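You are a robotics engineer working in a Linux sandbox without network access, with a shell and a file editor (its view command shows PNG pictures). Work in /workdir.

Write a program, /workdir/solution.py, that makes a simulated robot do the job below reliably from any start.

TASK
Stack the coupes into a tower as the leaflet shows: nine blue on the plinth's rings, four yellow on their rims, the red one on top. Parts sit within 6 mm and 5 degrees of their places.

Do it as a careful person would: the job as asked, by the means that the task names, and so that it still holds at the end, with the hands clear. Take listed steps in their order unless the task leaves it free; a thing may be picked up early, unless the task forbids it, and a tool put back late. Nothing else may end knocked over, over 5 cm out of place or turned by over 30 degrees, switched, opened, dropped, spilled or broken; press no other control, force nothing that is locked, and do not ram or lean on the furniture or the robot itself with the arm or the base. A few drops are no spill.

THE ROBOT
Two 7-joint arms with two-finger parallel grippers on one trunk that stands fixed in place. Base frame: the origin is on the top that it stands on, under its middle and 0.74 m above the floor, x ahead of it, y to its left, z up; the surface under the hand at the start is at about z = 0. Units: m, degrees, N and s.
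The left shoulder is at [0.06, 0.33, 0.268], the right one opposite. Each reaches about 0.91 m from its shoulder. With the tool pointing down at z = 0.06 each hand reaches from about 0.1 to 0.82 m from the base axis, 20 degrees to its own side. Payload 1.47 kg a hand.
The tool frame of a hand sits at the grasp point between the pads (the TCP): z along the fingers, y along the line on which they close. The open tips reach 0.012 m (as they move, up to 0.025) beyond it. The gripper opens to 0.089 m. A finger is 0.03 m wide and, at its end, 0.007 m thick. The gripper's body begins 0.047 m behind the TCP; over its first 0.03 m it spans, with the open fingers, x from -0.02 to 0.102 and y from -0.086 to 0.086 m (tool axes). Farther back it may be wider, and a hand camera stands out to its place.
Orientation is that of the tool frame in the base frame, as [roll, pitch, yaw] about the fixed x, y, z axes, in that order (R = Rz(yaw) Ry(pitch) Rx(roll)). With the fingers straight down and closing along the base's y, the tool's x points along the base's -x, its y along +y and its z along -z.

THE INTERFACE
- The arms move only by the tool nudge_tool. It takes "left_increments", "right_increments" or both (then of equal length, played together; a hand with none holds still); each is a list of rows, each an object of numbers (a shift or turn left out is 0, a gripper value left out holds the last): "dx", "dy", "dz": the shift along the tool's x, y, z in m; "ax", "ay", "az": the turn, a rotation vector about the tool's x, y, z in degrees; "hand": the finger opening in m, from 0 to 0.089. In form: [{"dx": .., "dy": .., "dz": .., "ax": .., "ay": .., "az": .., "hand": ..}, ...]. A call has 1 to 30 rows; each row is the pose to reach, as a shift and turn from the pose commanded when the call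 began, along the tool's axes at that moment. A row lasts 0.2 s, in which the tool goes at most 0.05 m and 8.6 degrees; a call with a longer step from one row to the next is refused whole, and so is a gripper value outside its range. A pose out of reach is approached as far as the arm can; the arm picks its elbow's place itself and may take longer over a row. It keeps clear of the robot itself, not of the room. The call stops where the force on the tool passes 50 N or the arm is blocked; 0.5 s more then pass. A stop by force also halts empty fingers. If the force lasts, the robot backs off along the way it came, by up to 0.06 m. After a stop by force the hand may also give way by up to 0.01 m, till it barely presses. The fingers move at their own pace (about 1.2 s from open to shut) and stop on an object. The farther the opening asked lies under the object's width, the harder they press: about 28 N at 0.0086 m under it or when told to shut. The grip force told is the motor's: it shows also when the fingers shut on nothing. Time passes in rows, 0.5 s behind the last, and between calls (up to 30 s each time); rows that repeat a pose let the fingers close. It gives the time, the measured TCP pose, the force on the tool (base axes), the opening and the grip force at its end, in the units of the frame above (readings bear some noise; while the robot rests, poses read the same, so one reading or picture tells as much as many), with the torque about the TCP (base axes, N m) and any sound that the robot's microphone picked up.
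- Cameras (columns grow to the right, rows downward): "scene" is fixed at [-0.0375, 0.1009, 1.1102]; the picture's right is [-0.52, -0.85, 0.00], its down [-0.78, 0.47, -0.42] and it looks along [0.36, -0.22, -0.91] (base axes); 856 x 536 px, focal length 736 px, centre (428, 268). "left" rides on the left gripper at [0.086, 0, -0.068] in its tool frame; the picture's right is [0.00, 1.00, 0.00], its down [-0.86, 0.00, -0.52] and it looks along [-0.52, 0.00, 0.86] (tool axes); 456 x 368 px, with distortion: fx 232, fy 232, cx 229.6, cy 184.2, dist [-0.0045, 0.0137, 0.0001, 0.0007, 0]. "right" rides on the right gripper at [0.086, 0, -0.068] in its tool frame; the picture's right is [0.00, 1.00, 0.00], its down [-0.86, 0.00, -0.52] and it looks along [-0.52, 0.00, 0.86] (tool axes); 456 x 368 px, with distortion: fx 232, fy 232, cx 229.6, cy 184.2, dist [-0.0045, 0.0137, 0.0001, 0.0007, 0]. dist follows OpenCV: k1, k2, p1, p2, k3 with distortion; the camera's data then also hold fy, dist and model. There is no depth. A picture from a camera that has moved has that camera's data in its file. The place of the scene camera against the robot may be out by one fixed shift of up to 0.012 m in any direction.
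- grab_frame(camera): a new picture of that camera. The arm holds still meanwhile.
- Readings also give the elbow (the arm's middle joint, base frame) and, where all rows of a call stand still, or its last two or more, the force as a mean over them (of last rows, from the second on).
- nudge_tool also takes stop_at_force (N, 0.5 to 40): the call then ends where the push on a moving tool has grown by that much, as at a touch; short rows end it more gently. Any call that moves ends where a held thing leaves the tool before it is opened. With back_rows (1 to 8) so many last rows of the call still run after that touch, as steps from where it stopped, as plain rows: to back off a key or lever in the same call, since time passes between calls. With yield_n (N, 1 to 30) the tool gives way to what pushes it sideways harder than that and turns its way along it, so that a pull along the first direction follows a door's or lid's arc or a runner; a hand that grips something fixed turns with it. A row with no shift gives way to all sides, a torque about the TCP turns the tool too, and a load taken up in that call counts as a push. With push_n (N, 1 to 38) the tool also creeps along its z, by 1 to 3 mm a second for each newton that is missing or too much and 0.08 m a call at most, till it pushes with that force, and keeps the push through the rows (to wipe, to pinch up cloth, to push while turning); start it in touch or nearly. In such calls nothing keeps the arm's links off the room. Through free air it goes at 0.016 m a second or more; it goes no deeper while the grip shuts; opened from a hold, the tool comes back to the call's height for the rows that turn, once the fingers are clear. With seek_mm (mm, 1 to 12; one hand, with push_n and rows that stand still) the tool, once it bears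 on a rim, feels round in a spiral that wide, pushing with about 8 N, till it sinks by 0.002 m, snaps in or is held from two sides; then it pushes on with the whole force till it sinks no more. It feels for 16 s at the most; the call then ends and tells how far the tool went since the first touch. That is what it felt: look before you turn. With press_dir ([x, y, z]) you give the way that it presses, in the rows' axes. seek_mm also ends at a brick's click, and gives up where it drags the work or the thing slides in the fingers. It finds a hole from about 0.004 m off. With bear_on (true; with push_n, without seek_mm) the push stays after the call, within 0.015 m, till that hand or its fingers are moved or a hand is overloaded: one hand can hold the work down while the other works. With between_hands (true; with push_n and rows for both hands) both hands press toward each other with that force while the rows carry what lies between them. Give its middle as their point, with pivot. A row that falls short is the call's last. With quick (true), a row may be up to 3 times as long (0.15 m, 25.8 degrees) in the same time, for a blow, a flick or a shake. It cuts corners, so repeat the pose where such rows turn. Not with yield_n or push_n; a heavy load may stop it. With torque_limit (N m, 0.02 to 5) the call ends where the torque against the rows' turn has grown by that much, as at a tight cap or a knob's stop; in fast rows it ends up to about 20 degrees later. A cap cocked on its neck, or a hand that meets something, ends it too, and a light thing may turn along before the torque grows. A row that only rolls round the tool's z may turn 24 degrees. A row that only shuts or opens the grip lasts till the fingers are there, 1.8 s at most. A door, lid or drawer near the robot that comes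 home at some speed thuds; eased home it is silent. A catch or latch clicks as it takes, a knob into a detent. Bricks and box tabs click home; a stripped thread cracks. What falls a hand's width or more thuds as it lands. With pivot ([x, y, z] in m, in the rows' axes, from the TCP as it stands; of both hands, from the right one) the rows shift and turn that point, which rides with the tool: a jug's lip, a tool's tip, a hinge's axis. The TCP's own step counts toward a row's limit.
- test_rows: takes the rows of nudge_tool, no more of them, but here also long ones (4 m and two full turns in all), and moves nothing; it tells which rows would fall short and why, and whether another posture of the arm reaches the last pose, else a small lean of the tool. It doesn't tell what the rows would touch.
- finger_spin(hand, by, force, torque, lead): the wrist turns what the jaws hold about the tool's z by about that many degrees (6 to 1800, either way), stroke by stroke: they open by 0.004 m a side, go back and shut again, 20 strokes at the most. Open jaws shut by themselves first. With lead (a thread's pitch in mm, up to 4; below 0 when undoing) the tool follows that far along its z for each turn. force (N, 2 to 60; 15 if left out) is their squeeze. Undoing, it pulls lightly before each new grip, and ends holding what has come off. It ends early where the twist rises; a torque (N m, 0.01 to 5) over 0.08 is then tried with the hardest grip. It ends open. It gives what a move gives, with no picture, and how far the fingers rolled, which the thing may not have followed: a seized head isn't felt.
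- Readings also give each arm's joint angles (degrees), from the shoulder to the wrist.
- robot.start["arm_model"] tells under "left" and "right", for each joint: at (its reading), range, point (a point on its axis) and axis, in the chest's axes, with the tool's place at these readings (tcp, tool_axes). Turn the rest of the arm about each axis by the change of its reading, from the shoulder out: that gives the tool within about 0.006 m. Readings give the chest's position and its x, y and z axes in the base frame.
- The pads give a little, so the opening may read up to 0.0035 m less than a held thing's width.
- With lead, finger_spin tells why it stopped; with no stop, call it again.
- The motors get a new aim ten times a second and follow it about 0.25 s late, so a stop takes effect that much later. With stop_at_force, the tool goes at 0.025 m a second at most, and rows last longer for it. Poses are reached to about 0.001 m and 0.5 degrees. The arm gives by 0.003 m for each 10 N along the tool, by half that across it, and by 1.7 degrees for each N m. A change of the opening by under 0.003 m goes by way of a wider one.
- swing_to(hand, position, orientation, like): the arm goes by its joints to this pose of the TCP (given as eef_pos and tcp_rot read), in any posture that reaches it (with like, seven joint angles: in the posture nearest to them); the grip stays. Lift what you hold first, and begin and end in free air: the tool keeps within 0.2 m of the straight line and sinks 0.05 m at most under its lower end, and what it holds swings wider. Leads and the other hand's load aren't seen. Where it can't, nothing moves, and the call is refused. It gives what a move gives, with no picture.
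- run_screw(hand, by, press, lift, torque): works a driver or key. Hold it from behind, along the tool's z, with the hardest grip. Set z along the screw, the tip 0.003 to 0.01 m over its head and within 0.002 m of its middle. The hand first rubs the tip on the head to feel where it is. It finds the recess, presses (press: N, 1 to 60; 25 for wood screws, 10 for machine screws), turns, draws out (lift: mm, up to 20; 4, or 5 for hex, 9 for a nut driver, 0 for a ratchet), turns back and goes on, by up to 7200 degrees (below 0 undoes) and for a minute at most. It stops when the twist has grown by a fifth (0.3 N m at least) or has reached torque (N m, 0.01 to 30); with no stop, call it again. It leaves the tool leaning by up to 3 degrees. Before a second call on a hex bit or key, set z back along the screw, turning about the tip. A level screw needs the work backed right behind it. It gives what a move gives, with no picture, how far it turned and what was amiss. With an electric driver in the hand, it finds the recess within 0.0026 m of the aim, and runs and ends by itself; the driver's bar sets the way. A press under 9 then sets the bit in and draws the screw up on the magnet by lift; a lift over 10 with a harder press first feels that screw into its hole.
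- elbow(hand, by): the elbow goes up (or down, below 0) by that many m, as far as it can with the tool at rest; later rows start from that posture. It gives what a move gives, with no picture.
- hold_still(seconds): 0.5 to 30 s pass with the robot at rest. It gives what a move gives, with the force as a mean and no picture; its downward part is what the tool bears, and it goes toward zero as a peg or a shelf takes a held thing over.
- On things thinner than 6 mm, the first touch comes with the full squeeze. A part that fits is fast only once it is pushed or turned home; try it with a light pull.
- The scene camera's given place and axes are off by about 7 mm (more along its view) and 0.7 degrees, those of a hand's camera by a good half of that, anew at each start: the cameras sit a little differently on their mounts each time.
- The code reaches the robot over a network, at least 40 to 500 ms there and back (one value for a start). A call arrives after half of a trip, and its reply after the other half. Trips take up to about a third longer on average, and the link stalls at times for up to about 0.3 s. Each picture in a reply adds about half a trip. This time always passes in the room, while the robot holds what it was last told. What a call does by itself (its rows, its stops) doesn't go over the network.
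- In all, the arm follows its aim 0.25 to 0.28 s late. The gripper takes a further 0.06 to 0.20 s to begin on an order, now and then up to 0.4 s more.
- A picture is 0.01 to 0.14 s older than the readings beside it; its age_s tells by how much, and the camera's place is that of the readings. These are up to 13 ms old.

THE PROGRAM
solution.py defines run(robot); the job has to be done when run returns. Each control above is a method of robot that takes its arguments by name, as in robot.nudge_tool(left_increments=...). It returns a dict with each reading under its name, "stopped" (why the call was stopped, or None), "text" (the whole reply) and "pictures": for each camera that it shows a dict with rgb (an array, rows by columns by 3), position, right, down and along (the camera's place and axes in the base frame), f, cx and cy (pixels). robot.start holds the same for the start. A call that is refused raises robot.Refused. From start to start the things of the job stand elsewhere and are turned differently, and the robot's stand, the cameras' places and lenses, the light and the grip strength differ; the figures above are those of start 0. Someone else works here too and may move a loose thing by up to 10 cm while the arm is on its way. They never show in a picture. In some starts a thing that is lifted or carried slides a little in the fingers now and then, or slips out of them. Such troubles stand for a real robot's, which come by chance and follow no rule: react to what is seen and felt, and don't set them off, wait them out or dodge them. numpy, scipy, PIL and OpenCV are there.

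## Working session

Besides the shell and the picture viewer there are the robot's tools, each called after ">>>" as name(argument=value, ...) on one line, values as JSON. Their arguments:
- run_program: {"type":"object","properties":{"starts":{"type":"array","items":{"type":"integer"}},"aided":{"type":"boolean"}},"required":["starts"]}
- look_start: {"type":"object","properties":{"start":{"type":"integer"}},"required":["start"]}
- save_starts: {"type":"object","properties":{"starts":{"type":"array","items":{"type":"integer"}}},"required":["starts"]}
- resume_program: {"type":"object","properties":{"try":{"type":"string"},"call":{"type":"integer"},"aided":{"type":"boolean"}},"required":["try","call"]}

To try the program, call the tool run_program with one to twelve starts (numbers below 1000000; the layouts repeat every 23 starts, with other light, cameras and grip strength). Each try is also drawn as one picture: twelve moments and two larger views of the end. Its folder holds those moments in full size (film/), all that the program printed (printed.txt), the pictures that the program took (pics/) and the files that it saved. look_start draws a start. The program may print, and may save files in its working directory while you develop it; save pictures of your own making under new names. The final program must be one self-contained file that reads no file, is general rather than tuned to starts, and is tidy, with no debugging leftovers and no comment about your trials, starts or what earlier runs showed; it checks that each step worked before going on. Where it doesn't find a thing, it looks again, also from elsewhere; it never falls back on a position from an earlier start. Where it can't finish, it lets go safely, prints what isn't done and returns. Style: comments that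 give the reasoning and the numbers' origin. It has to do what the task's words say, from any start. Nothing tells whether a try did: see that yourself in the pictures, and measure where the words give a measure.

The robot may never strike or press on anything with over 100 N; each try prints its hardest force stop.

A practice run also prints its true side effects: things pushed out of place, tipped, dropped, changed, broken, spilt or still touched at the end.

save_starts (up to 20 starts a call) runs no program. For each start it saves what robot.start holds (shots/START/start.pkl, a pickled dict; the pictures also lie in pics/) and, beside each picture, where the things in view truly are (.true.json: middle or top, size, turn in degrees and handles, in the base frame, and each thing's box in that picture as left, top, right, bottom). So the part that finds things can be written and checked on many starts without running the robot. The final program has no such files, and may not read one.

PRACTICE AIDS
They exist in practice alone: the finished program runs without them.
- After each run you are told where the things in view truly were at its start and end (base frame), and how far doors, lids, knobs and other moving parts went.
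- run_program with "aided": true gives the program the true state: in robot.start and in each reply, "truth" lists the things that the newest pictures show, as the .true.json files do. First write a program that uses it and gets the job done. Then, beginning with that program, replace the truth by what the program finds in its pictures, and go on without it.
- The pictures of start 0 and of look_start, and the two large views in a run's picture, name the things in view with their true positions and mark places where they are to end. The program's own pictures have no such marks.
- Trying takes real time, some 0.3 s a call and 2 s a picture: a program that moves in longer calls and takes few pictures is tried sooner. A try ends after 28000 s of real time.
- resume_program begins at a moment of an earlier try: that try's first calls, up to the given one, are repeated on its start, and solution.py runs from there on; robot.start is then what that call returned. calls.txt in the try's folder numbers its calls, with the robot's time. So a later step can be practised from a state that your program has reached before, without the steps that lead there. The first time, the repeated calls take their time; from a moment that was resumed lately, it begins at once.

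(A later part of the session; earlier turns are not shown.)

```bash
cd /workdir/dev; cat p3_scene.py
```

```text
# ---------------------------------------------------------------- what is known of the scene

COUNTS = {"blue": 9, "yellow": 4, "red": 1}
CLOSE_ENOUGH = 0.0035   # of the 6 mm allowed; the rest is left for the error of measuring it
WALL = 0.62             # the walls stand 0.64 or more to each side of the table's middle


class Slot:
    """A place in the tower, by its level and its cell in pitches from the plinth's middle."""

    def __init__(self, colour, level, cell):
        self.colour, self.level, self.cell = colour, level, np.array(cell, float)
        self.coupe = None

    def __str__(self):
        return f"{self.colour} at {self.cell.tolist()}"


class Scene:
    """What the cameras have shown: walls, leaflet, plinth, the tower so far and the loose coupes."""

    def __init__(self, robot, arms):
        self.robot, self.arms = robot, arms
        pictures = robot.start["pictures"]
        self.white = {camera: white_of(picture["rgb"]) for camera, picture in pictures.items()}
        self.mounts = {camera: np.zeros(6) for camera in pictures}
        self.first_views = [self.view(arm, pictures) for arm in (None, *arms)]
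        self.leaflet = self.walls = self.plinth = None
        self.note_room([])
        self.slots = ([Slot("blue", 0, cell) for cell in RINGS]
                      + [Slot("yellow", 1, cell / 2) for cell in RINGS if cell.all()] + [Slot("red", 2, (0, 0))])
        self.loose = []
        self.leads = []   # places where a coupe went missing, the latest first

    def tower(self):
        return [slot.coupe for slot in self.slots if slot.coupe]

    def held(self):
        return [arm.held for arm in self.arms if arm.load]

    def coupes(self, but=None):
        """The coupes that rest somewhere."""
        return [coupe for coupe in self.loose + self.tower() if coupe is not but]

    def missing(self):
        """The colour of each coupe whose place isn't known."""
        known = [coupe.colour for coupe in self.coupes() + self.held()]
        return [colour for colour, count in COUNTS.items() for _ in range(count - known.count(colour))]

    def lose(self, coupe):
        self.loose = [other for other in self.loose if other is not coupe]
        self.leads.insert(0, coupe.along(HEIGHT / 2)[:2])

    def vacate(self, slot):
        """Count a slot's coupe as loose, and so all those on higher levels, which must come off first."""
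        for other in self.slots:
            if other.coupe and (other is slot or other.level > slot.level):
                self.loose.append(other.coupe)
                other.coupe = None

    def gaps(self):
        return [slot for slot in self.slots if not slot.coupe]

    def sole_of(self, slot):
        return at_height(on_plinth(self.plinth, slot.cell), PLINTH_TOP + slot.level * HEIGHT)

    def off_plinth(self, places):
        """How far these places lie outside the plinth's edge."""
        return np.abs(turned(places[..., :2] - self.plinth[:2], -self.plinth[2])).max(-1) - PLINTH_HALF

    def points(self, coupes):
        """Points all over these coupes and the leaflet."""
        return np.concatenate([coupe.shell() for coupe in coupes] + [leaflet_sheet(self.leaflet, 0.012, margin=0.01)])

    # ------------------------------------------------------------ looking

    def view(self, arm, pictures):
        camera = arm.side if arm else "scene"
        view = View(camera, pictures[camera], self.white[camera], self.mounts[camera],
                    np.vstack([POLE, *(each.bulk(each.angles) for each in self.arms)]))
        if arm:
            view = view.without(hand_corners(arm.pose, arm.read("finger_gap"))[:2])
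            # The finger links and the housing fill the picture's lower edge.
            view.clear[int(0.82 * len(view.clear)):] = 0
        return view

    def look(self, arm=None):
        """A new view from this arm's hand, or from the scene camera."""
        return self.view(arm, self.robot.grab_frame(camera=arm.side if arm else "scene")["pictures"])

    def apart(self, view, coupe):
        """The view less the places where known coupes of the same colour would blur an outline."""
        return view.without(bodies(other for other in self.coupes(but=coupe)
                                   if other.colour == coupe.colour and np.linalg.norm(other.sole - coupe.sole) > 0.03))

    def unexplained(self, view):
        """The view less the leaflet and the known coupes."""
        return view.without([leaflet_sheet(self.leaflet, 0.05, margin=0.01)] + bodies(self.coupes() + self.held(), margin=0.003))

    def resting(self, view, coupe, reaches=(0.008, 0.004, 0.002)):
        """Fit a coupe that rests at a known height and tilt: (coupe, share of agreeing outline)."""
        spin = coupe.axes.apply([0, 0, 10.0], inverse=True)[:2]
        return fit_coupe([self.apart(view, coupe)], coupe, (*STANDING, (0, 0, 0, *spin)), reaches)

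    def note_room(self, views):
        """Find the leaflet, and the y of the right and the left wall, in the first views and these."""
        views = list(dict.fromkeys(self.first_views + views))
        self.leaflet = search_leaflet(views)[1]
        score, middle = search_table(views, self.leaflet[1])
        # A score over 0.6 puts the middle within 0.02. Under it, keep off the walls by either guess.
        guesses = [middle] if score > 0.6 else [middle, self.leaflet[1]]
        self.walls = np.array([max(guesses) - WALL, min(guesses) + WALL])
        dbg("room: leaflet", self.leaflet.round(3), "walls", self.walls.round(3), round(score, 2))  #D

    def note_coupes(self, view):
        """Bring the list of loose coupes up to date with a view, which tells of those on the table."""
        view = view.without(bodies(self.tower() + self.held()))
        for coupe in list(self.loose):
            coloured, shown = coverage(view.without(bodies(other for other in self.loose if other is not coupe)), coupe)
            if shown > 0.7 and coloured < 0.2:
                dbg("  gone", coupe.colour, coupe.sole.round(3), view.camera)  #D
                self.lose(coupe)
        for coupe, share in standing_coupes(view):
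            behind = turned(coupe.sole[:2] - self.leaflet[:2], -self.leaflet[2])
            if share < 0.55 or self.off_plinth(coupe.sole) < 0 or (behind[0] > -0.02 and abs(behind[1]) < 0.22):
                continue
            known = [other for other in self.loose if np.linalg.norm(other.along(0.04) - coupe.along(0.04)) < 0.045]
            # The scene camera is the coarser one, so it only tells of a clear change.
            if known and (known[0].fallen or (view.camera == "scene" and np.linalg.norm(known[0].sole - coupe.sole) < 0.012)):
                continue
            if not known or np.linalg.norm(known[0].sole - coupe.sole) > 0.008: dbg("  new" if not known else "  shifted", coupe.colour, coupe.sole.round(3), view.camera, round(share, 2))  #D
            self.loose = [other for other in self.loose if other not in known] + [coupe]

    def note_strays(self, views):
        """Add missing coupes that have fallen over or stand on the plinth, as two views or more show."""
        for colour in dict.fromkeys(self.missing()):
            coupe = stray_coupe([self.unexplained(view) for view in views], colour)
            if coupe and not coupe.lying:
                # It stands flat on one of the levels, unless it is stuck in a bowl.
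                low = coupe.along(HEIGHT / 2)[2] - HEIGHT / 2
                levels = [0.0] if self.off_plinth(coupe.sole) > 0.01 else PLINTH_TOP + HEIGHT * np.arange(3)
                low = next((z for z in levels if abs(z - low) < 0.012), low)
                coupe = Coupe(colour, at_height(coupe.along(0.06)[:2], low + HEIGHT * coupe.fallen),
                              Rotation.from_euler("x", np.pi * coupe.fallen))
            if coupe:
                dbg("  stray", colour, coupe.along(0.039).round(4), round(coupe.tilt), round(heading(coupe.axis)))  #D
                self.loose.append(coupe)

    def note_tower(self, views):
        """Take the coupes that are no longer in their slots off the books; returns whether all were."""
        upset = {}
        for slot in self.slots:
            if coupe := slot.coupe:
                in_front = [bodies(other for other in self.coupes(but=coupe) if np.linalg.norm(other.along(0.05) - view.position)
                                   < np.linalg.norm(coupe.along(0.05) - view.position)) for view in views]
                bare = [self.apart(view, coupe).without(parts) for view, parts in zip(views, in_front)]
                # With under 40 outline points in view it is hidden, like the middle one below.
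                if sum(outline_edges(view, coupe, 0.004)[4] for view in bare) >= 40:
                    seen, share = fit_coupe(bare, coupe, STANDING, reaches=(0.012, 0.008, 0.004, 0.002))
                    dbg("  tower", slot, round(share, 2), ((seen.sole - coupe.sole) * 1000).round(1), ((seen.sole - self.sole_of(slot)) * 1000).round(1))  #D
                    # These views are good to 2 or 3 mm, the close one after letting go to 1 mm.
                    if share < 0.25 or (np.linalg.norm(seen.sole - coupe.sole) > 0.004
                                        and np.linalg.norm(seen.sole - self.sole_of(slot)) > 0.0055):
                        upset[slot] = (seen, share)
        for slot, (seen, share) in sorted(upset.items(), key=lambda item: -item[0].level):
            print(f"The {slot} is out of place.")
            slot.coupe = seen
            self.vacate(slot)
            if share < 0.5:
                self.lose(seen)
        return not upset

    def hints(self, view):
        """Places on the table that patches of a missing colour point to."""
        view = self.unexplained(view)
        for colour in dict.fromkeys(self.missing()):
            patches = cv2.medianBlur(np.uint8(view.tint[colour] * view.clear > 0.5), 5)
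            thickness = cv2.distanceTransform(patches, cv2.DIST_L2, 3)
            if thickness.max() > 3:
                row, column = np.unravel_index(thickness.argmax(), thickness.shape)
                yield view.on_plane(np.array([[column, row]], float), BOWL_RADIUS)[0]


# ---------------------------------------------------------------- getting about

OVER = 0.025                       # room under a travelling hand or foot; a coupe may slide down a little
LOW = PLINTH_TOP + HEIGHT + OVER   # so this is the least height at which either travels
SWIVELS = (0, -25, 25, -50, 50)    # of the elbow, as the third joint's angle
LEVERS = np.radians((0.55, 0.6, 0.45, 0.55, 0.3, 0.3, 0.12))   # how far a degree of each joint takes the hand

# A way's steps are legs for rows and, between them, swivels of the elbow (or None) and swings.
Way = namedtuple("Way", "steps angles")
Swing = namedtuple("Swing", "pose angles")


class Scout:
    """Tries ways on an arm's model, among the rest of the robot, the room and some coupes.

    Where rows would lead an arm into the robot, it swings its elbow aside with no regard
    for the walls. So every way is tried here first.
    """

    chance = np.random.default_rng(0)

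    def __init__(self, arm, scene, beside, coupes=(), load=None):
        self.arm, self.scene, self.beside, self.coupes, self.load = arm, scene, beside, coupes, load
        self.points = scene.points(coupes)

    def spare(self, pose, angles):
        """What is left over the arm's margins to the robot itself, the room, the joints' ends and the things."""
        balls, corners = self.arm.bulk(angles), hand_corners(pose).reshape(-1, 3)
        robot = min(between(balls[SWINGING], self.beside) - 0.008, between(balls[WRIST], balls[TRUNK]) - 0.006,
                    clearance(pose, np.vstack([self.beside, balls[TRUNK]])) - 0.003)
        x, y, z, radius = np.vstack([balls[SWINGING], at_height(corners, 0)]).T
        # There is a wall on the right, one behind the leaflet, and on the left a cabinet
        # beside the table's far half.
        (right, left), x = self.scene.walls, x - self.scene.leaflet[0]
        room = (np.min([y - right, 0.19 - x, np.maximum(left - y, (-0.33 - x) * (radius > 0) - (radius == 0))], 0) - radius).min()
        # With the third joint past 72 degrees the elbow is about to flip over to the outside.
        joints = min(self.arm.slack(angles) - 4, 72 - abs(angles[2]))
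        return np.array([robot, min(room, (z - radius).min() * 10 - 0.02), joints / 500,
                         between(balls[SWINGING], self.points[::7]) - 0.015])

    def room(self, pose):
        """The least distance between the things and the hand or its load."""
        return min(clearance(pose, self.points), carried(self.load, ORIGIN, pose).clearance(self.points) if self.load else 1.0)

    def clear(self, start, legs):
        """Whether hand and load get along these legs; at first they may be as near to a thing as they start."""
        least, rows = min(self.room(start), 0.001), np.vstack(rows_of(start, legs))
        return self.room(rows[-1]) > 0.001 and all(self.room(pose) >= least for pose in rows)

    def course(self, pose, angles, legs, swivel=None, give=0.0):
        """The angles after a swivel, if any, and some legs; None if the arm has no room."""
        stations = [] if swivel is None else [(pose, angle) for angle in np.linspace(angles[2], swivel, 6)[1:]]
        stations += [(row, None) for run in rows_of(pose, legs) for row in run]
        # A way out of a tight spot may be as tight as the spot, but not get tight again.
        least = np.minimum(self.spare(pose, angles) - 0.003, 0)
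        for pose, angle in stations:
            angles = self.arm.solve(pose, angles, angle)
            if angles is None or ((left := self.spare(pose, angles)) < least - give).any():
                Scout.why = ("reach" if angles is None else left.round(3), pose.round(2))  #D
                return None
            least = np.clip(left - 0.006, least, 0)
        return angles

    # ------------------------------------------------------------ up, across and down, by rows

    def crossing(self, start, goal, higher):
        """Poses from over the start to over the goal, round what is too tall to pass over."""
        arm = self.arm
        under = max(hand_depth(start), hand_depth(goal), (HEIGHT - 0.006) * bool(self.load))
        floor = max(LOW + under, min(start[2], goal[2])) + higher

        def height(place):
            """Each end's own height holds till hand and load are clear of what stands there."""
            return max(floor, *(end[2] - max(np.linalg.norm(place[:2] - end[:2]) - 0.18, 0) for end in (start, goal)))

        first, last = backed(start, height(start)), backed(goal, height(goal))
        sheet = leaflet_sheet(self.scene.leaflet, 0.04)
        tops = np.array([coupe.along(HEIGHT) for coupe in self.coupes]).reshape(-1, 3)
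        # With its hand down an arm reaches from 0.22 to 0.68, and the hand sweeps 0.11 round its TCP.
        zones = [([arm.base], 0.30, 60), (arm.base + 0.8 * unit(np.arange(0, 360, 3)), 0.16, 200), (self.beside, 0.25, 60),
                 (sheet[sheet[:, 2] > floor - under - OVER], 0.08, 200), (sheet[sheet[:, 2] > floor], 0.14, 200),
                 (tops[tops[:, 2] + 0.01 > floor - under], 0.15, 200)]
        if self.load:
            # Should the load slip, it had better not land on another coupe.
            zones += [(tops, 0.09, 4), (tops[tops[:, 2] > HEIGHT + 0.005], 0.11, 10)]
        places = route(first, last, zones)
        share = np.append(0, np.cumsum(np.linalg.norm(np.diff(places, axis=0), axis=1) + 1e-9))
        share /= share[-1]
        poses = first + share[:, None] * (last - first)
        poses[1:-1, :3] = np.reshape([(*place, height(place)) for place in places[1:-1]], (-1, 3))
        # The wrist's own twist changes evenly, so it never passes its end stop.
        poses[:, 5] = arm.bearing(poses) + arm.twist(first) + share * (arm.twist(last) - arm.twist(first))
        return poses

    def by_rows(self, start, angles, legs, higher):
        """A way from a pose to the first of these legs that lets the others follow, or None."""
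        across, way = self.crossing(start, legs[0], higher), Way([], angles)
        if not (self.clear(start, [across[0]]) and self.clear(across[0], [across, *legs])):
            Scout.why = ("things",)  #D
            return None
        for pose, part in ((start, [across[0]]), (across[0], [across]), (across[-1], legs)):
            # Rows leave the elbow a little further out each time round; the tool strays
            # some millimetres while that is undone.
            swivels = [None, *SWIVELS] if abs(way.angles[2]) < 40 else [0, None, *SWIVELS[1:]]
            for swivel in swivels if self.room(pose) > 0.02 else [None]:
                if (after := self.course(pose, way.angles, part, swivel)) is not None:
                    way = Way(way.steps + [swivel, part[0]], after)
                    break
            else:
                return None
        return way

    # ------------------------------------------------------------ out of tight spots, by the joints

    def airy(self, angles, least):
        """Whether a swing, which is less exact than rows, may pass through these angles."""
        pose = self.arm.pose_of(angles)
        lowest = min(pose[2] - hand_depth(pose), carried(self.load, ORIGIN, pose).shell()[:, 2].min() if self.load else 1.0)
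        return (0.04 < lowest < 0.4 and axes_of(pose).apply([0, 0, 1.0])[2] < -0.25
                and (self.spare(pose, angles) >= least).all() and self.room(pose) > 0.03)

    def toward(self, angles, target, least, steps=None):
        """The angles that a swing toward a target gets to, in so many steps of 0.02 at most."""
        for step in np.linspace(angles, target, int(np.linalg.norm((target - angles) * LEVERS) / 0.02) + 2)[1:][:steps]:
            if not self.airy(step, least):
                break
            angles = step
        return angles

    def link(self, first, lasts, least):
        """Angles that lead from the first to one of the lasts in straight swings, or None.

        A tree grows from each end, in turn toward random angles and toward the other tree.
        """
        trees, ends = ([[first]], [[last] for last in lasts]), np.vstack([first, *lasts])
        for count in range(150):
            target, order = self.chance.uniform(ends.min(0) - 40, ends.max(0) + 40) if count else first, (-1) ** count
            for tree, steps in zip(trees[::order], (8, None)):
                path = tree[np.linalg.norm(([path[-1] for path in tree] - target) * LEVERS, axis=1).argmin()]
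                target = self.toward(path[-1], target, least, steps)
                tree.append(path + [target])
            if (trees[0][-1][-1] == trees[1][-1][-1]).all():
                path, short = trees[0][-1] + trees[1][-1][::-1], [first]
                while len(path) > 1:
                    # Each corner that can be cut, is.
                    path = path[next((i for i in range(len(path) - 1, 1, -1)
                                      if (self.toward(path[0], path[i], least) == path[i]).all()), 1):]
                    short.append(path[0])
                return short
        Scout.why = ("no link",)  #D
        return None

    def by_joints(self, start, angles, legs):
        """The same as by_rows, but with swings between the free air over the two ends."""
        least = np.minimum(self.spare(start, angles) - 0.003, 0)
        firsts, lasts = ([backed(end, end[2] + lift) for lift in (0, 0.04, 0.08, 0.12)] for end in (start, legs[0]))
        first = next((Swing(pose, after) for pose in firsts if self.clear(start, [pose])
                      and (after := self.course(start, angles, [pose])) is not None and self.airy(after, least)), None)
        ends = {}
        for pose, swivel in product([pose for pose in lasts if first and self.clear(pose, legs)], SWIVELS):
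            if (swivel not in ends and (last := self.arm.posture(pose, swivel)) is not None and self.airy(last, 0)
                    and (after := self.course(pose, last, legs)) is not None):
                ends[swivel] = (Swing(pose, last), after)
        if not ends: Scout.why = ("no first" if not first else "no last", *Scout.why)  #D
        path = ends and self.link(first.angles, [last.angles for last, _ in ends.values()], least)
        if not path:
            return None
        last, after = next(end for end in ends.values() if (end[0].angles == path[-1]).all())
        swings = [first]
        for one, two in zip(path, path[1:]):
            # In swings of 30 degrees a joint, the tool keeps near the line that was tried.
            for step in np.linspace(one, two, int(np.abs(two - one).max() / 30) + 2)[1:]:
                swings.append(Swing(continued(self.arm.pose_of(step), swings[-1].pose), step))
        return Way([first.pose, *swings[1:-1], last, legs[0]], after)


class Pilot:
    """Takes the arms about, one at a time, with the other one parked."""

    def __init__(self, arms, scene):
        self.arms, self.scene = arms, scene
        self.homes, self.at_home, self.strains = {}, set(), {}
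        self.balky = None   # an arm for which the robot found its rows out of reach

    def other(self, arm):
        return self.arms[arm is self.arms[0]]

    def scout(self, arm, coupes=(), load=None, parked=False):
        """A scout with the other arm as it stands, or as it would when parked."""
        other = self.other(arm)
        angles = self.homes[other].angles if parked and other in self.homes.keys() - self.at_home else other.angles
        # A way that is planned ahead gets a little extra, so that it still holds when it is gone.
        return Scout(arm, self.scene, np.vstack([POLE, other.bulk(angles)]) + (0, 0, 0, 0.002 * parked), coupes, load)

    def strain(self, arm, pose):
        """A cost for holding a pose: 0 if that is easy, infinite if the arm can't."""
        key = (arm.side, *pose.round(3))
        if key not in self.strains:
            self.strains[key], scout = np.inf, self.scout(arm, parked=True)
            for swivel in SWIVELS:
                angles = arm.posture(pose, swivel)
                if angles is None and swivel == 0:
                    break
                if angles is not None and (spare := scout.spare(pose, angles)).min() > 0:
                    self.strains[key] = np.maximum(1 - spare / 0.03, 0).sum() + abs(swivel) / 50
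                    break
        return self.strains[key]

    def find_homes(self):
        """Give each arm the resting pose and angles that leave the most room round the plinth."""
        self.strains.clear()
        for arm in self.arms:
            options, scout = [], Scout(arm, self.scene, POLE)
            for angle, reach, swivel in product(range(-20, 101, 10), (0.30, 0.36, 0.42), SWIVELS):
                pose = arm.pose_at(at_height(arm.base + reach * unit(angle * arm.outward), 0.36))
                angles = arm.posture(pose, swivel)
                if angles is not None and scout.spare(pose, angles).min() > 0.015:
                    balls = arm.bulk(angles)
                    gaps = np.linalg.norm(balls[:, :2] - self.scene.plinth[:2], axis=1) - balls[:, 3]
                    options.append((np.exp(-gaps / 0.1).sum() * (1 + abs(swivel) / 150), Swing(pose, angles)))
            if options:
                self.homes[arm] = min(options, key=lambda option: option[0])[1]
                dbg("home", arm.side, *(v.round(2) for v in self.homes[arm]))  #D
                if np.linalg.norm(self.homes[arm].pose[:3] - arm.pose[:3]) > 0.01:
                    self.at_home.discard(arm)

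    def plan(self, arm, start, angles, legs, coupes, load=None, parked=False):
        """A way from a pose, past these coupes, to the first of some legs that lets the others follow; or None."""
        scout = self.scout(arm, coupes, load and carried(load, start, ORIGIN), parked)
        for higher in () if arm is self.balky else (0, 0.07, 0.15):
            if way := scout.by_rows(start, angles, legs, higher):
                return way
        return scout.by_joints(start, angles, legs)

    def passable(self, arm, legs):
        """Whether the arm and its load get along these legs, which differ a little from a planned way."""
        scout = self.scout(arm, self.scene.coupes(), arm.load)
        return scout.clear(arm.pose, legs) and scout.course(arm.pose, arm.angles, legs, give=0.004) is not None

    def follow(self, arm, steps):
        """Go along a way's steps, with legs that follow each other in one move."""
        self.at_home.discard(arm)
        self.balky, legs = None, []
        if any(isinstance(step, Swing) for step in steps): dbg("  DETOUR", arm.side, sum(isinstance(step, Swing) for step in steps), bool(arm.load))  #D
        for step in [*(step for step in steps if step is not None), None]:
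            if isinstance(step, np.ndarray):
                if np.abs((step - (np.vstack(legs)[-1] if legs else arm.pose)) / (1, 1, 1, 500, 500, 500)).max() > 0.001:
                    legs.append(step)
                continue
            if legs and not arm.can_follow(legs):
                self.balky = arm
                raise Trouble(f"the {arm.side} arm would fall short")
            arm.move(*legs, step=0.04 if arm.load else 0.048, gap=None if arm.load else OPEN)
            legs = []
            if isinstance(step, Swing):
                arm.swing(*step)
            elif step is not None:
                arm.swivel_to(step)

    def travel(self, arm, pose):
        """Take the hand to a pose if there is a way; returns whether there was."""
        if way := self.plan(arm, arm.pose, arm.angles, [pose], self.scene.coupes(), arm.held):
            self.follow(arm, way.steps)
        else: dbg("   no way", arm.side, pose.round(2), *Scout.why)  #D
        return bool(way)

    def park(self, arm):
        """Take an arm home, if there is a way; returns whether it is there."""
        if arm in self.homes and arm not in self.at_home and self.travel(arm, self.homes[arm].pose):
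            swivel = self.homes[arm].angles[2]
            if self.scout(arm).course(arm.pose, arm.angles, [], swivel) is not None:
                arm.swivel_to(swivel)
            self.at_home.add(arm)
        return arm in self.at_home

    def make_way_for(self, arm):
        """Park the other arm; if this one is in its way, this one goes home first."""
        if not self.park(self.other(arm)) and self.park(arm):
            self.park(self.other(arm))

    def go(self, arm, pose):
        """Take the hand to a pose with the other arm out of the way, if it can get there."""
        if self.strain(arm, pose) == np.inf:
            return False
        self.make_way_for(arm)
        return self.travel(arm, pose)
```

```bash
cd /workdir/dev; sed -n 1,330p p4_job.py
```

```text
# ---------------------------------------------------------------- choosing the next move

GRIP_HEIGHT = HEIGHT - 0.010   # there the pads cover the bowl's straight wall
CRAMPED = 0.215                # nearer to its own base than this, an arm can't point straight down
PITCHES = (0, 20, -20, 32, -32, 44, -44, -55)   # further down, the camera would meet the table
BARRED = 20.0                  # a cost far over that of any pose that an arm can hold

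Move = namedtuple("Move", "arm coupe pick put sole slot")


def grip_pose(coupe, pitch, yaw):
    """The tool round a bowl, 5 mm toward the camera and so away from the neighbours in the tower."""
    pose = np.array([*coupe.along(GRIP_HEIGHT), 180.0, pitch, yaw])
    return shifted(pose, axes_of(pose).apply((0.005, 0, -0.004)))


def can_stand(pose, coupe):
    """Whether the hand, which turns with the coupe, stays above it when it is stood up."""
    return axes_of(pose).apply([0, 0, -1.0]) @ coupe.axis > 0.3


def set_down(pose, coupe, sole):
    """The tool pose that brings the coupe, held as it is at `pose`, to `sole`.

    It comes upright where the grip allows that, else on its side with the hand on top.
    """
    up = coupe.axis
    if not can_stand(pose, coupe):
        up = np.cross(np.cross(up, axes_of(pose).apply([0, 0, -1.0])), up)
    turn = Rotation.align_vectors([0, 0, 1.0], up)[0]
    if turn.magnitude() < np.radians(3):
        # That is within the error of measuring it, and a coupe rights itself from so little.
        turn = Rotation.identity()
    return continued(np.append(sole + turn.apply(pose[:3] - coupe.sole), (turn * axes_of(pose)).as_euler("xyz", degrees=True)), pose)


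def over(pick):
    """The pose from which a coupe gets a last look, with the whole hand over the rims."""
    return backed(pick, max(LOW + hand_depth(pick), pick[2] + 0.06))


def alike(pose, other, distance, angle):
    return np.linalg.norm(pose[:3] - other[:3]) < distance and np.abs(pose[4:] - other[4:]).sum() < angle


class Planner:
    """Chooses which arm takes which coupe where, and with what grip."""

    def __init__(self, arms, scene, pilot):
        self.arms, self.scene, self.pilot = arms, scene, pilot
        self.forget()
        # Bowls stand 6 mm apart, too close for a finger. So each level grows from one corner
        # along a diagonal, with the fingers across it and the camera ahead, where it sees the
        # foot on bare slate. Take the diagonal that suits the arms best.
        fronts = [cell for cell in RINGS if cell.all()]
        tables = [self.slot_costs(front) for front in fronts]
        scores = [table.min(0).sum() + 0.1 * table.sum() + abs(wrap(scene.plinth[2] + heading(front))) / 45
                  for front, table in zip(fronts, tables)]
        self.front, costs = fronts[np.argmin(scores)], tables[np.argmin(scores)]
        self.can_fill = {arm: {slot for slot, cost in zip(scene.slots, row) if cost < BARRED} for arm, row in zip(arms, costs)}
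        dbg("front", self.front, np.round(scores, 1), "\n", costs.round(1))  #D

    def forget(self):
        """Start afresh with what keeps the moves from going round in circles."""
        self.failed = {arm: [] for arm in self.arms}   # picks and puts that went wrong
        self.spots_used = []
        self.stalls = Counter()   # by the tower's size: how often no coupe could go straight in

    def put_cost(self, arm, slot, coupes):
        """The cost of the best put from straight above among these coupes, BARRED if there is none."""
        coupe = Coupe(slot.colour, self.scene.sole_of(slot))
        puts = self.slot_puts(arm, coupe, grip_pose(coupe, 0, 0), slot, self.scene.points(coupes))
        return min([cost for cost, _ in puts], default=BARRED)

    def slot_costs(self, front):
        """[arm, slot]: the put's cost if the tower grows toward this corner."""
        self.front, scene = front, self.scene
        return np.array([[self.put_cost(arm, slot, [Coupe(other.colour, scene.sole_of(other)) for other in scene.slots
                                                    if self.precedes(other, slot)]) for slot in scene.slots] for arm in self.arms])

    def precedes(self, slot, other):
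        return slot.level < other.level or (slot.level == other.level and slot is not other
                                            and ((other.cell - slot.cell) * self.front >= 0).all())

    def next_slots(self):
        gaps = self.scene.gaps()
        return [slot for slot in gaps if not any(self.precedes(other, slot) for other in gaps)]

    def littered(self):
        """Whether a fallen coupe lies where the tower would wall it in."""
        return any(coupe.fallen and self.scene.off_plinth(coupe.along(HEIGHT / 2)) < 0.05 for coupe in self.scene.loose)

    @property
    def ahead(self):
        return self.scene.plinth[2] + heading(self.front)

    def entry(self, move):
        """The pose in which the coupe is measured before it goes in: up a little, and ahead."""
        return shifted(move.put, (*(0.02 * unit(self.ahead) * bool(move.slot)), OVER))

    # ------------------------------------------------------------ grips

    def ranked(self, arm, poses, points):
        """(cost, pose) of those poses that the arm can hold with its hand off these points."""
        points = points[np.linalg.norm(points[:, :2] - poses[0][:2], axis=1) < 0.3]
        for pose in poses:
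            # The wrist ends at 175 degrees, and near that the elbow swings wide.
            if abs(arm.twist(pose)) > 140 or any(alike(pose, other, 0.02, 17) for other in self.failed[arm]):
                continue
            if (room := clearance(pose, points)) > 0.002 and self.pilot.strain(arm, pose) < np.inf:
                yield 0.005 / min(room, 0.02) + self.pilot.strain(arm, pose), pose

    def grip(self, coupe, pitch, yaw):
        """The pose for a grip, raised if the fingers, which grow 2 mm as they shut, would meet table or plinth."""
        pose = grip_pose(coupe, pitch, yaw)
        floor = PLINTH_TOP * (self.scene.off_plinth(hand_corners(pose)[:2]).min() < 0.012)
        return raised(pose, np.clip(floor + 0.005 + hand_depth(pose) - pose[2], 0, 0.015))

    def picks(self, arm, coupe, pitch, points):
        bearing = arm.bearing(coupe.sole)
        if coupe.lying:
            # The fingers must close square to its axis.
            twists = wrap(heading(coupe.axis) + np.array([0, 180]) - bearing)
        elif self.scene.off_plinth(coupe.sole) < 0:
            twists = wrap(self.ahead + np.arange(0, 360, 15) - bearing)
        else:
            twists = np.arange(-135, 136, 15)
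        return self.ranked(arm, [self.grip(coupe, pitch, bearing + twist) for twist in twists], points)

    def puts(self, arm, coupe, pick, sole, twists, points):
        pose = set_down(pick, coupe, sole)
        return self.ranked(arm, [np.array([*(sole[:2] + turned(pose[:2] - sole[:2], yaw - pose[5])), *pose[2:5], yaw])
                                 for yaw in arm.bearing(sole) + np.asarray(twists)], points)

    def slot_puts(self, arm, coupe, pick, slot, points):
        sole = self.scene.sole_of(slot)
        twists = wrap(self.ahead - arm.bearing(sole) + np.array([0, -20, 20, -40, 40, -60, 60, 180]))
        return [(cost + abs(wrap(pose[5] - self.ahead)) / 30, pose) for cost, pose in self.puts(arm, coupe, pick, sole, twists, points)]

    def grasps(self, arm, coupe, pitches, points, stand=True):
        """Lists of (cost, pose) picks that can, or can't, stand the coupe up; those in one list hold it alike."""
        if arm.load:
            if can_stand(arm.pose, coupe) == stand:
                yield [(0.0, arm.pose)]
            return
        for pitch in pitches:
            picks = list(self.picks(arm, coupe, pitch, points))
            if coupe.lying:
                yield from ([pick] for pick in picks if can_stand(pick[1], coupe) == stand)
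            elif picks and can_stand(picks[0][1], coupe) == stand:
                yield picks

    def pairings(self, arm, coupe, picks, puts):
        """A few unlike combinations of (cost, pose) picks and (cost, pose, sole, slot) puts."""
        options = [(pick_cost + put_cost + (abs(arm.twist(pick) - arm.twist(put)) + abs(arm.twist(pick) - arm.twist(arm.pose))) / 300,
                    Move(arm, coupe, pick, put, sole, slot)) for pick_cost, pick in picks for put_cost, put, sole, slot in puts]
        tried = []
        for _, move in sorted(options, key=lambda option: option[0]):
            if len(tried) < 4 and not any(alike(move.pick, other.pick, 0.02, 25) and alike(move.put, other.put, 0.05, 30)
                                          for other in tried):
                tried.append(move)
                yield move

    # ------------------------------------------------------------ moves

    def into_tower(self, coupes, arms, pitches=(0,)):
        """Moves that bring one of these coupes straight into the tower, best first."""
        slots = self.next_slots()

        def effort(pair):
            """Near coupes first, with the nearer arm and few changes of arm. An arm that can
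            fill only some slots goes first, lest its coupes have to be handed over."""
            arm, coupe = pair
            return (np.linalg.norm(coupe.sole[:2] - self.scene.plinth[:2]) + 0.4 * (arm in self.pilot.at_home)
                    + 3 * max(arm.reach(coupe.sole) - self.pilot.other(arm).reach(coupe.sole), 0)
                    - any(slot.colour == coupe.colour and slot not in self.can_fill[arm] for slot in self.scene.gaps()))

        for arm, coupe in sorted(product(arms, coupes), key=effort):
            if coupe.colour == slots[0].colour and not coupe.fallen and not self.littered():
                points = self.scene.points(self.scene.coupes(but=coupe))
                for picks in self.grasps(arm, coupe, pitches, points):
                    # The slots nearest the arm's base are best left to the other arm.
                    yield from self.pairings(arm, coupe, picks, [
                        (cost - arm.reach(pose), pose, self.scene.sole_of(slot), slot)
                        for slot in slots for cost, pose in self.slot_puts(arm, coupe, picks[0][1], slot, points)])

    def free_spots(self, arm, coupe, taker, shunned, extra):
        """Soles on the bare table, nearest first, with extra room round them, where the taker can grip a coupe."""
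        scene, spots = self.scene, table_grid(0.03).reshape(-1, 2)
        good = ((scene.off_plinth(spots) > 0.06 + extra) & (np.abs(spots[:, 1] - scene.walls.mean()) < WALL - 0.14)
                & (spots[:, 0] > 0.12) & (spots[:, 0] < scene.leaflet[0] - 0.06)
                & (np.maximum(arm.reach(spots), taker.reach(spots)) < 0.68)
                & (np.min([each.reach(spots) for each in self.arms], 0) > CRAMPED + 0.03))
        for place, room in ([(other.along(0.04), 0.085 + extra + 0.04 * other.fallen) for other in scene.coupes(but=coupe)]
                            + [(place, 0.17) for place in shunned] + [(place, 0.02) for place in self.spots_used]):
            good &= np.linalg.norm(spots - place[:2], axis=1) > room
        points, chosen = scene.points(scene.coupes(but=coupe)), []
        for spot in sorted(at_height(spots[good], 0), key=lambda spot: np.linalg.norm(spot - coupe.sole)):
            if all(np.linalg.norm(spot - other) > 0.05 for other in chosen):
                chosen.append(spot)
                if any(self.picks(taker, Coupe(coupe.colour, spot), 0, points)):
                    yield spot

    def aside(self, coupe, arms, shunned, stand=True, takers=()):
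        """Moves that stand or lay a coupe on the table, where an arm that can build with it can get it."""
        points = self.scene.points(self.scene.coupes(but=coupe))
        slots = ([slot for slot in self.next_slots() if slot.colour == coupe.colour]
                 or [slot for slot in self.scene.gaps() if slot.colour == coupe.colour])
        for arm in sorted(arms, key=lambda arm: arm.reach(coupe.sole)):
            for taker in takers or sorted((arm, self.pilot.other(arm)), key=lambda taker: -len(self.can_fill[taker] & set(slots))):
                spots = None
                for picks in self.grasps(arm, coupe, PITCHES, points, stand):
                    if spots is None:
                        # On its side, a coupe reaches 0.055 further from its sole.
                        spots = [spot + (0, 0, 0 if stand else BOWL_RADIUS)
                                 for spot in islice(self.free_spots(arm, coupe, taker, shunned, 0 if stand else 0.045), 12)]
                    yield from self.pairings(arm, coupe, picks, [
                        (cost + 4 * np.linalg.norm(spot - coupe.sole), pose, spot, None) for spot in spots
                        for cost, pose in self.puts(arm, coupe, picks[0][1], spot, np.arange(-135, 136, 45), points)])

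    def awkward(self, coupe):
        """Whether a coupe has fallen, is on the plinth, or can't be gripped from straight above."""
        points = self.scene.points(self.scene.coupes(but=coupe))
        return (coupe.fallen or self.scene.off_plinth(coupe.sole) < 0.02
                or not any(any(self.picks(arm, coupe, 0, points)) for arm in sorted(self.arms, key=lambda arm: arm.reach(coupe.sole))))

    def clearing(self, place, spared, shunned):
        """Moves that take away the loose coupes round a place, but for the spared ones."""
        near = sorted((coupe for coupe in self.scene.loose if coupe not in spared and np.linalg.norm(coupe.sole[:2] - place[:2]) < 0.16),
                      key=lambda coupe: np.linalg.norm(coupe.sole - place))
        yield from self.into_tower(near, self.arms)
        for coupe in near:
            yield from self.aside(coupe, self.arms, shunned)

    def moves(self):
        """All moves that help, the most urgent first."""
        scene = self.scene
        # The tower could later bar the way to the awkward coupes, so they come out first.
        awkward = sorted(filter(self.awkward, scene.loose), key=lambda coupe: (
            -coupe.sole[2].round(2), min(self.arms, key=lambda arm: arm.reach(coupe.sole)) in self.pilot.at_home))
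        shunned = [coupe.sole for coupe in awkward]
        for arm in self.arms:
            if arm.load:
                yield from self.into_tower([arm.held], [arm])
                yield from self.aside(arm.held, [arm], shunned, can_stand(arm.pose, arm.held))
                return
        for coupe in awkward:
            yield from self.into_tower([coupe], self.arms)
            yield from self.aside(coupe, self.arms, [other.sole for other in awkward if other is not coupe])
        for coupe in awkward:
            yield from self.clearing(coupe.sole, awkward, shunned)
            if coupe.fallen:
                # One that is upside down, or can't be got from the rim's side, takes two turns.
                yield from self.aside(coupe, self.arms, shunned, stand=False)
        yield from self.into_tower(scene.loose, self.arms)
        slots = self.next_slots()
        wanted = [coupe for coupe in scene.loose if coupe.colour == slots[0].colour and not self.littered()]
        takers = [arm for arm in self.arms if any(self.put_cost(arm, slot, scene.coupes()) < BARRED for slot in slots)]
        self.stalls[len(scene.tower())] += 1
        if takers and self.stalls[len(scene.tower())] < 3:
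            # No arm that can fill a slot gets to a coupe for it: hand one over.
            for coupe in sorted(wanted, key=lambda coupe: -np.linalg.norm(coupe.sole[:2] - scene.plinth[:2])):
                if not any(np.linalg.norm(coupe.sole - spot) < 0.01 for spot in self.spots_used[-1:]):
                    yield from self.aside(coupe, self.arms, shunned, takers=takers)
        yield from self.into_tower(wanted, self.arms, PITCHES[1:5])
        for slot in slots if wanted else ():
            yield from self.clearing(scene.sole_of(slot), [], [scene.sole_of(slot)])

    def ways(self, move, parked):
        """The ways to the coupe and on to its place, if the arm can also get home from there."""
        arm, plan, others = move.arm, self.pilot.plan, self.scene.coupes(but=move.coupe)
        fetch = (Way([], arm.angles) if arm.load else
                 plan(arm, arm.pose, arm.angles, [over(move.pick), move.pick], others + [move.coupe], parked=parked))
        carry = fetch and plan(arm, move.pick, fetch.angles, [self.entry(move), move.put], others, move.coupe, parked)
        if carry and (arm not in self.pilot.homes or plan(arm, move.put, carry.angles, [self.pilot.homes[arm].pose],
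                                                          others + [carried(move.coupe, move.pick, move.put)], parked=True)):
            return fetch, carry
        dbg("  no", "leave" if carry else "carry" if fetch else "fetch", arm.side, move.coupe.sole.round(3), round(arm.twist(move.pick)), round(move.pick[4]), "->", move.sole.round(3), round(arm.twist(move.put)), *Scout.why)  #D
        return None

    def choose(self):
        return next((move for move in self.moves() if self.ways(move, parked=True)), None)


# ---------------------------------------------------------------- the job

class Job:
    def __init__(self, robot):
        self.robot = robot
        self.arms = [Arm(robot, "left"), Arm(robot, "right")]
        self.scene = Scene(robot, self.arms)
        self.pilot = Pilot(self.arms, self.scene)
        self.planner = None
        self.mishaps = (Trouble, robot.Refused, ValueError)   # the last from a fit with nothing to go by
        self.unfound = 0        # so many coupes were still missing after the last search
        self.impasses = 0       # so often no move was found since the tower last grew
        self.in_doubt = False   # whether the tower is due for a look

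    # ------------------------------------------------------------ finding things

    def find_plinth(self, views):
        """The plinth's rough place, from these views or else from over the table."""
        def more_views():
            for (x, y), arm in product(((0.42, 0.22), (0.36, 0.10), (0.46, 0.0), (0.30, 0.05)), self.arms):
                if self.pilot.travel(arm, arm.pose_at((x, y * arm.outward, 0.36))):
                    yield self.scene.look(arm)
                    yield self.scene.look()

        for view in chain(views, more_views()):
            if (plinth := plinth_in(view)) is not None:
                return plinth
        raise Trouble("the plinth was not found")

    def circle_plinth(self, arm, height):
        """Three views of the plinth from this arm's hand, as far as they can be had."""
        plinth, views = self.scene.plinth, []
        for twist, aside in ((-100, 0.07), (0, -0.04), (100, 0.07))[::1 if arm.twist(arm.pose) < 0 else -1]:
            place = plinth[:2] + max(aside, 0.29 - arm.reach(plinth)) * unit(arm.bearing(plinth))
            if any(self.pilot.go(arm, arm.pose_at(at_height(place, z), twist * share))
                   for z, share in product((height, height + 0.06), (1.0, 0.7, 0.4))):
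                views.append(self.scene.look(arm))
        return views

    def survey(self):
        """Find the plinth, calibrate the cameras on its rings, then find the room and the coupes."""
        scene, sightings = self.scene, []
        views = list(scene.first_views) if scene.plinth is None else [scene.look()]
        scene.plinth = self.find_plinth(views)
```

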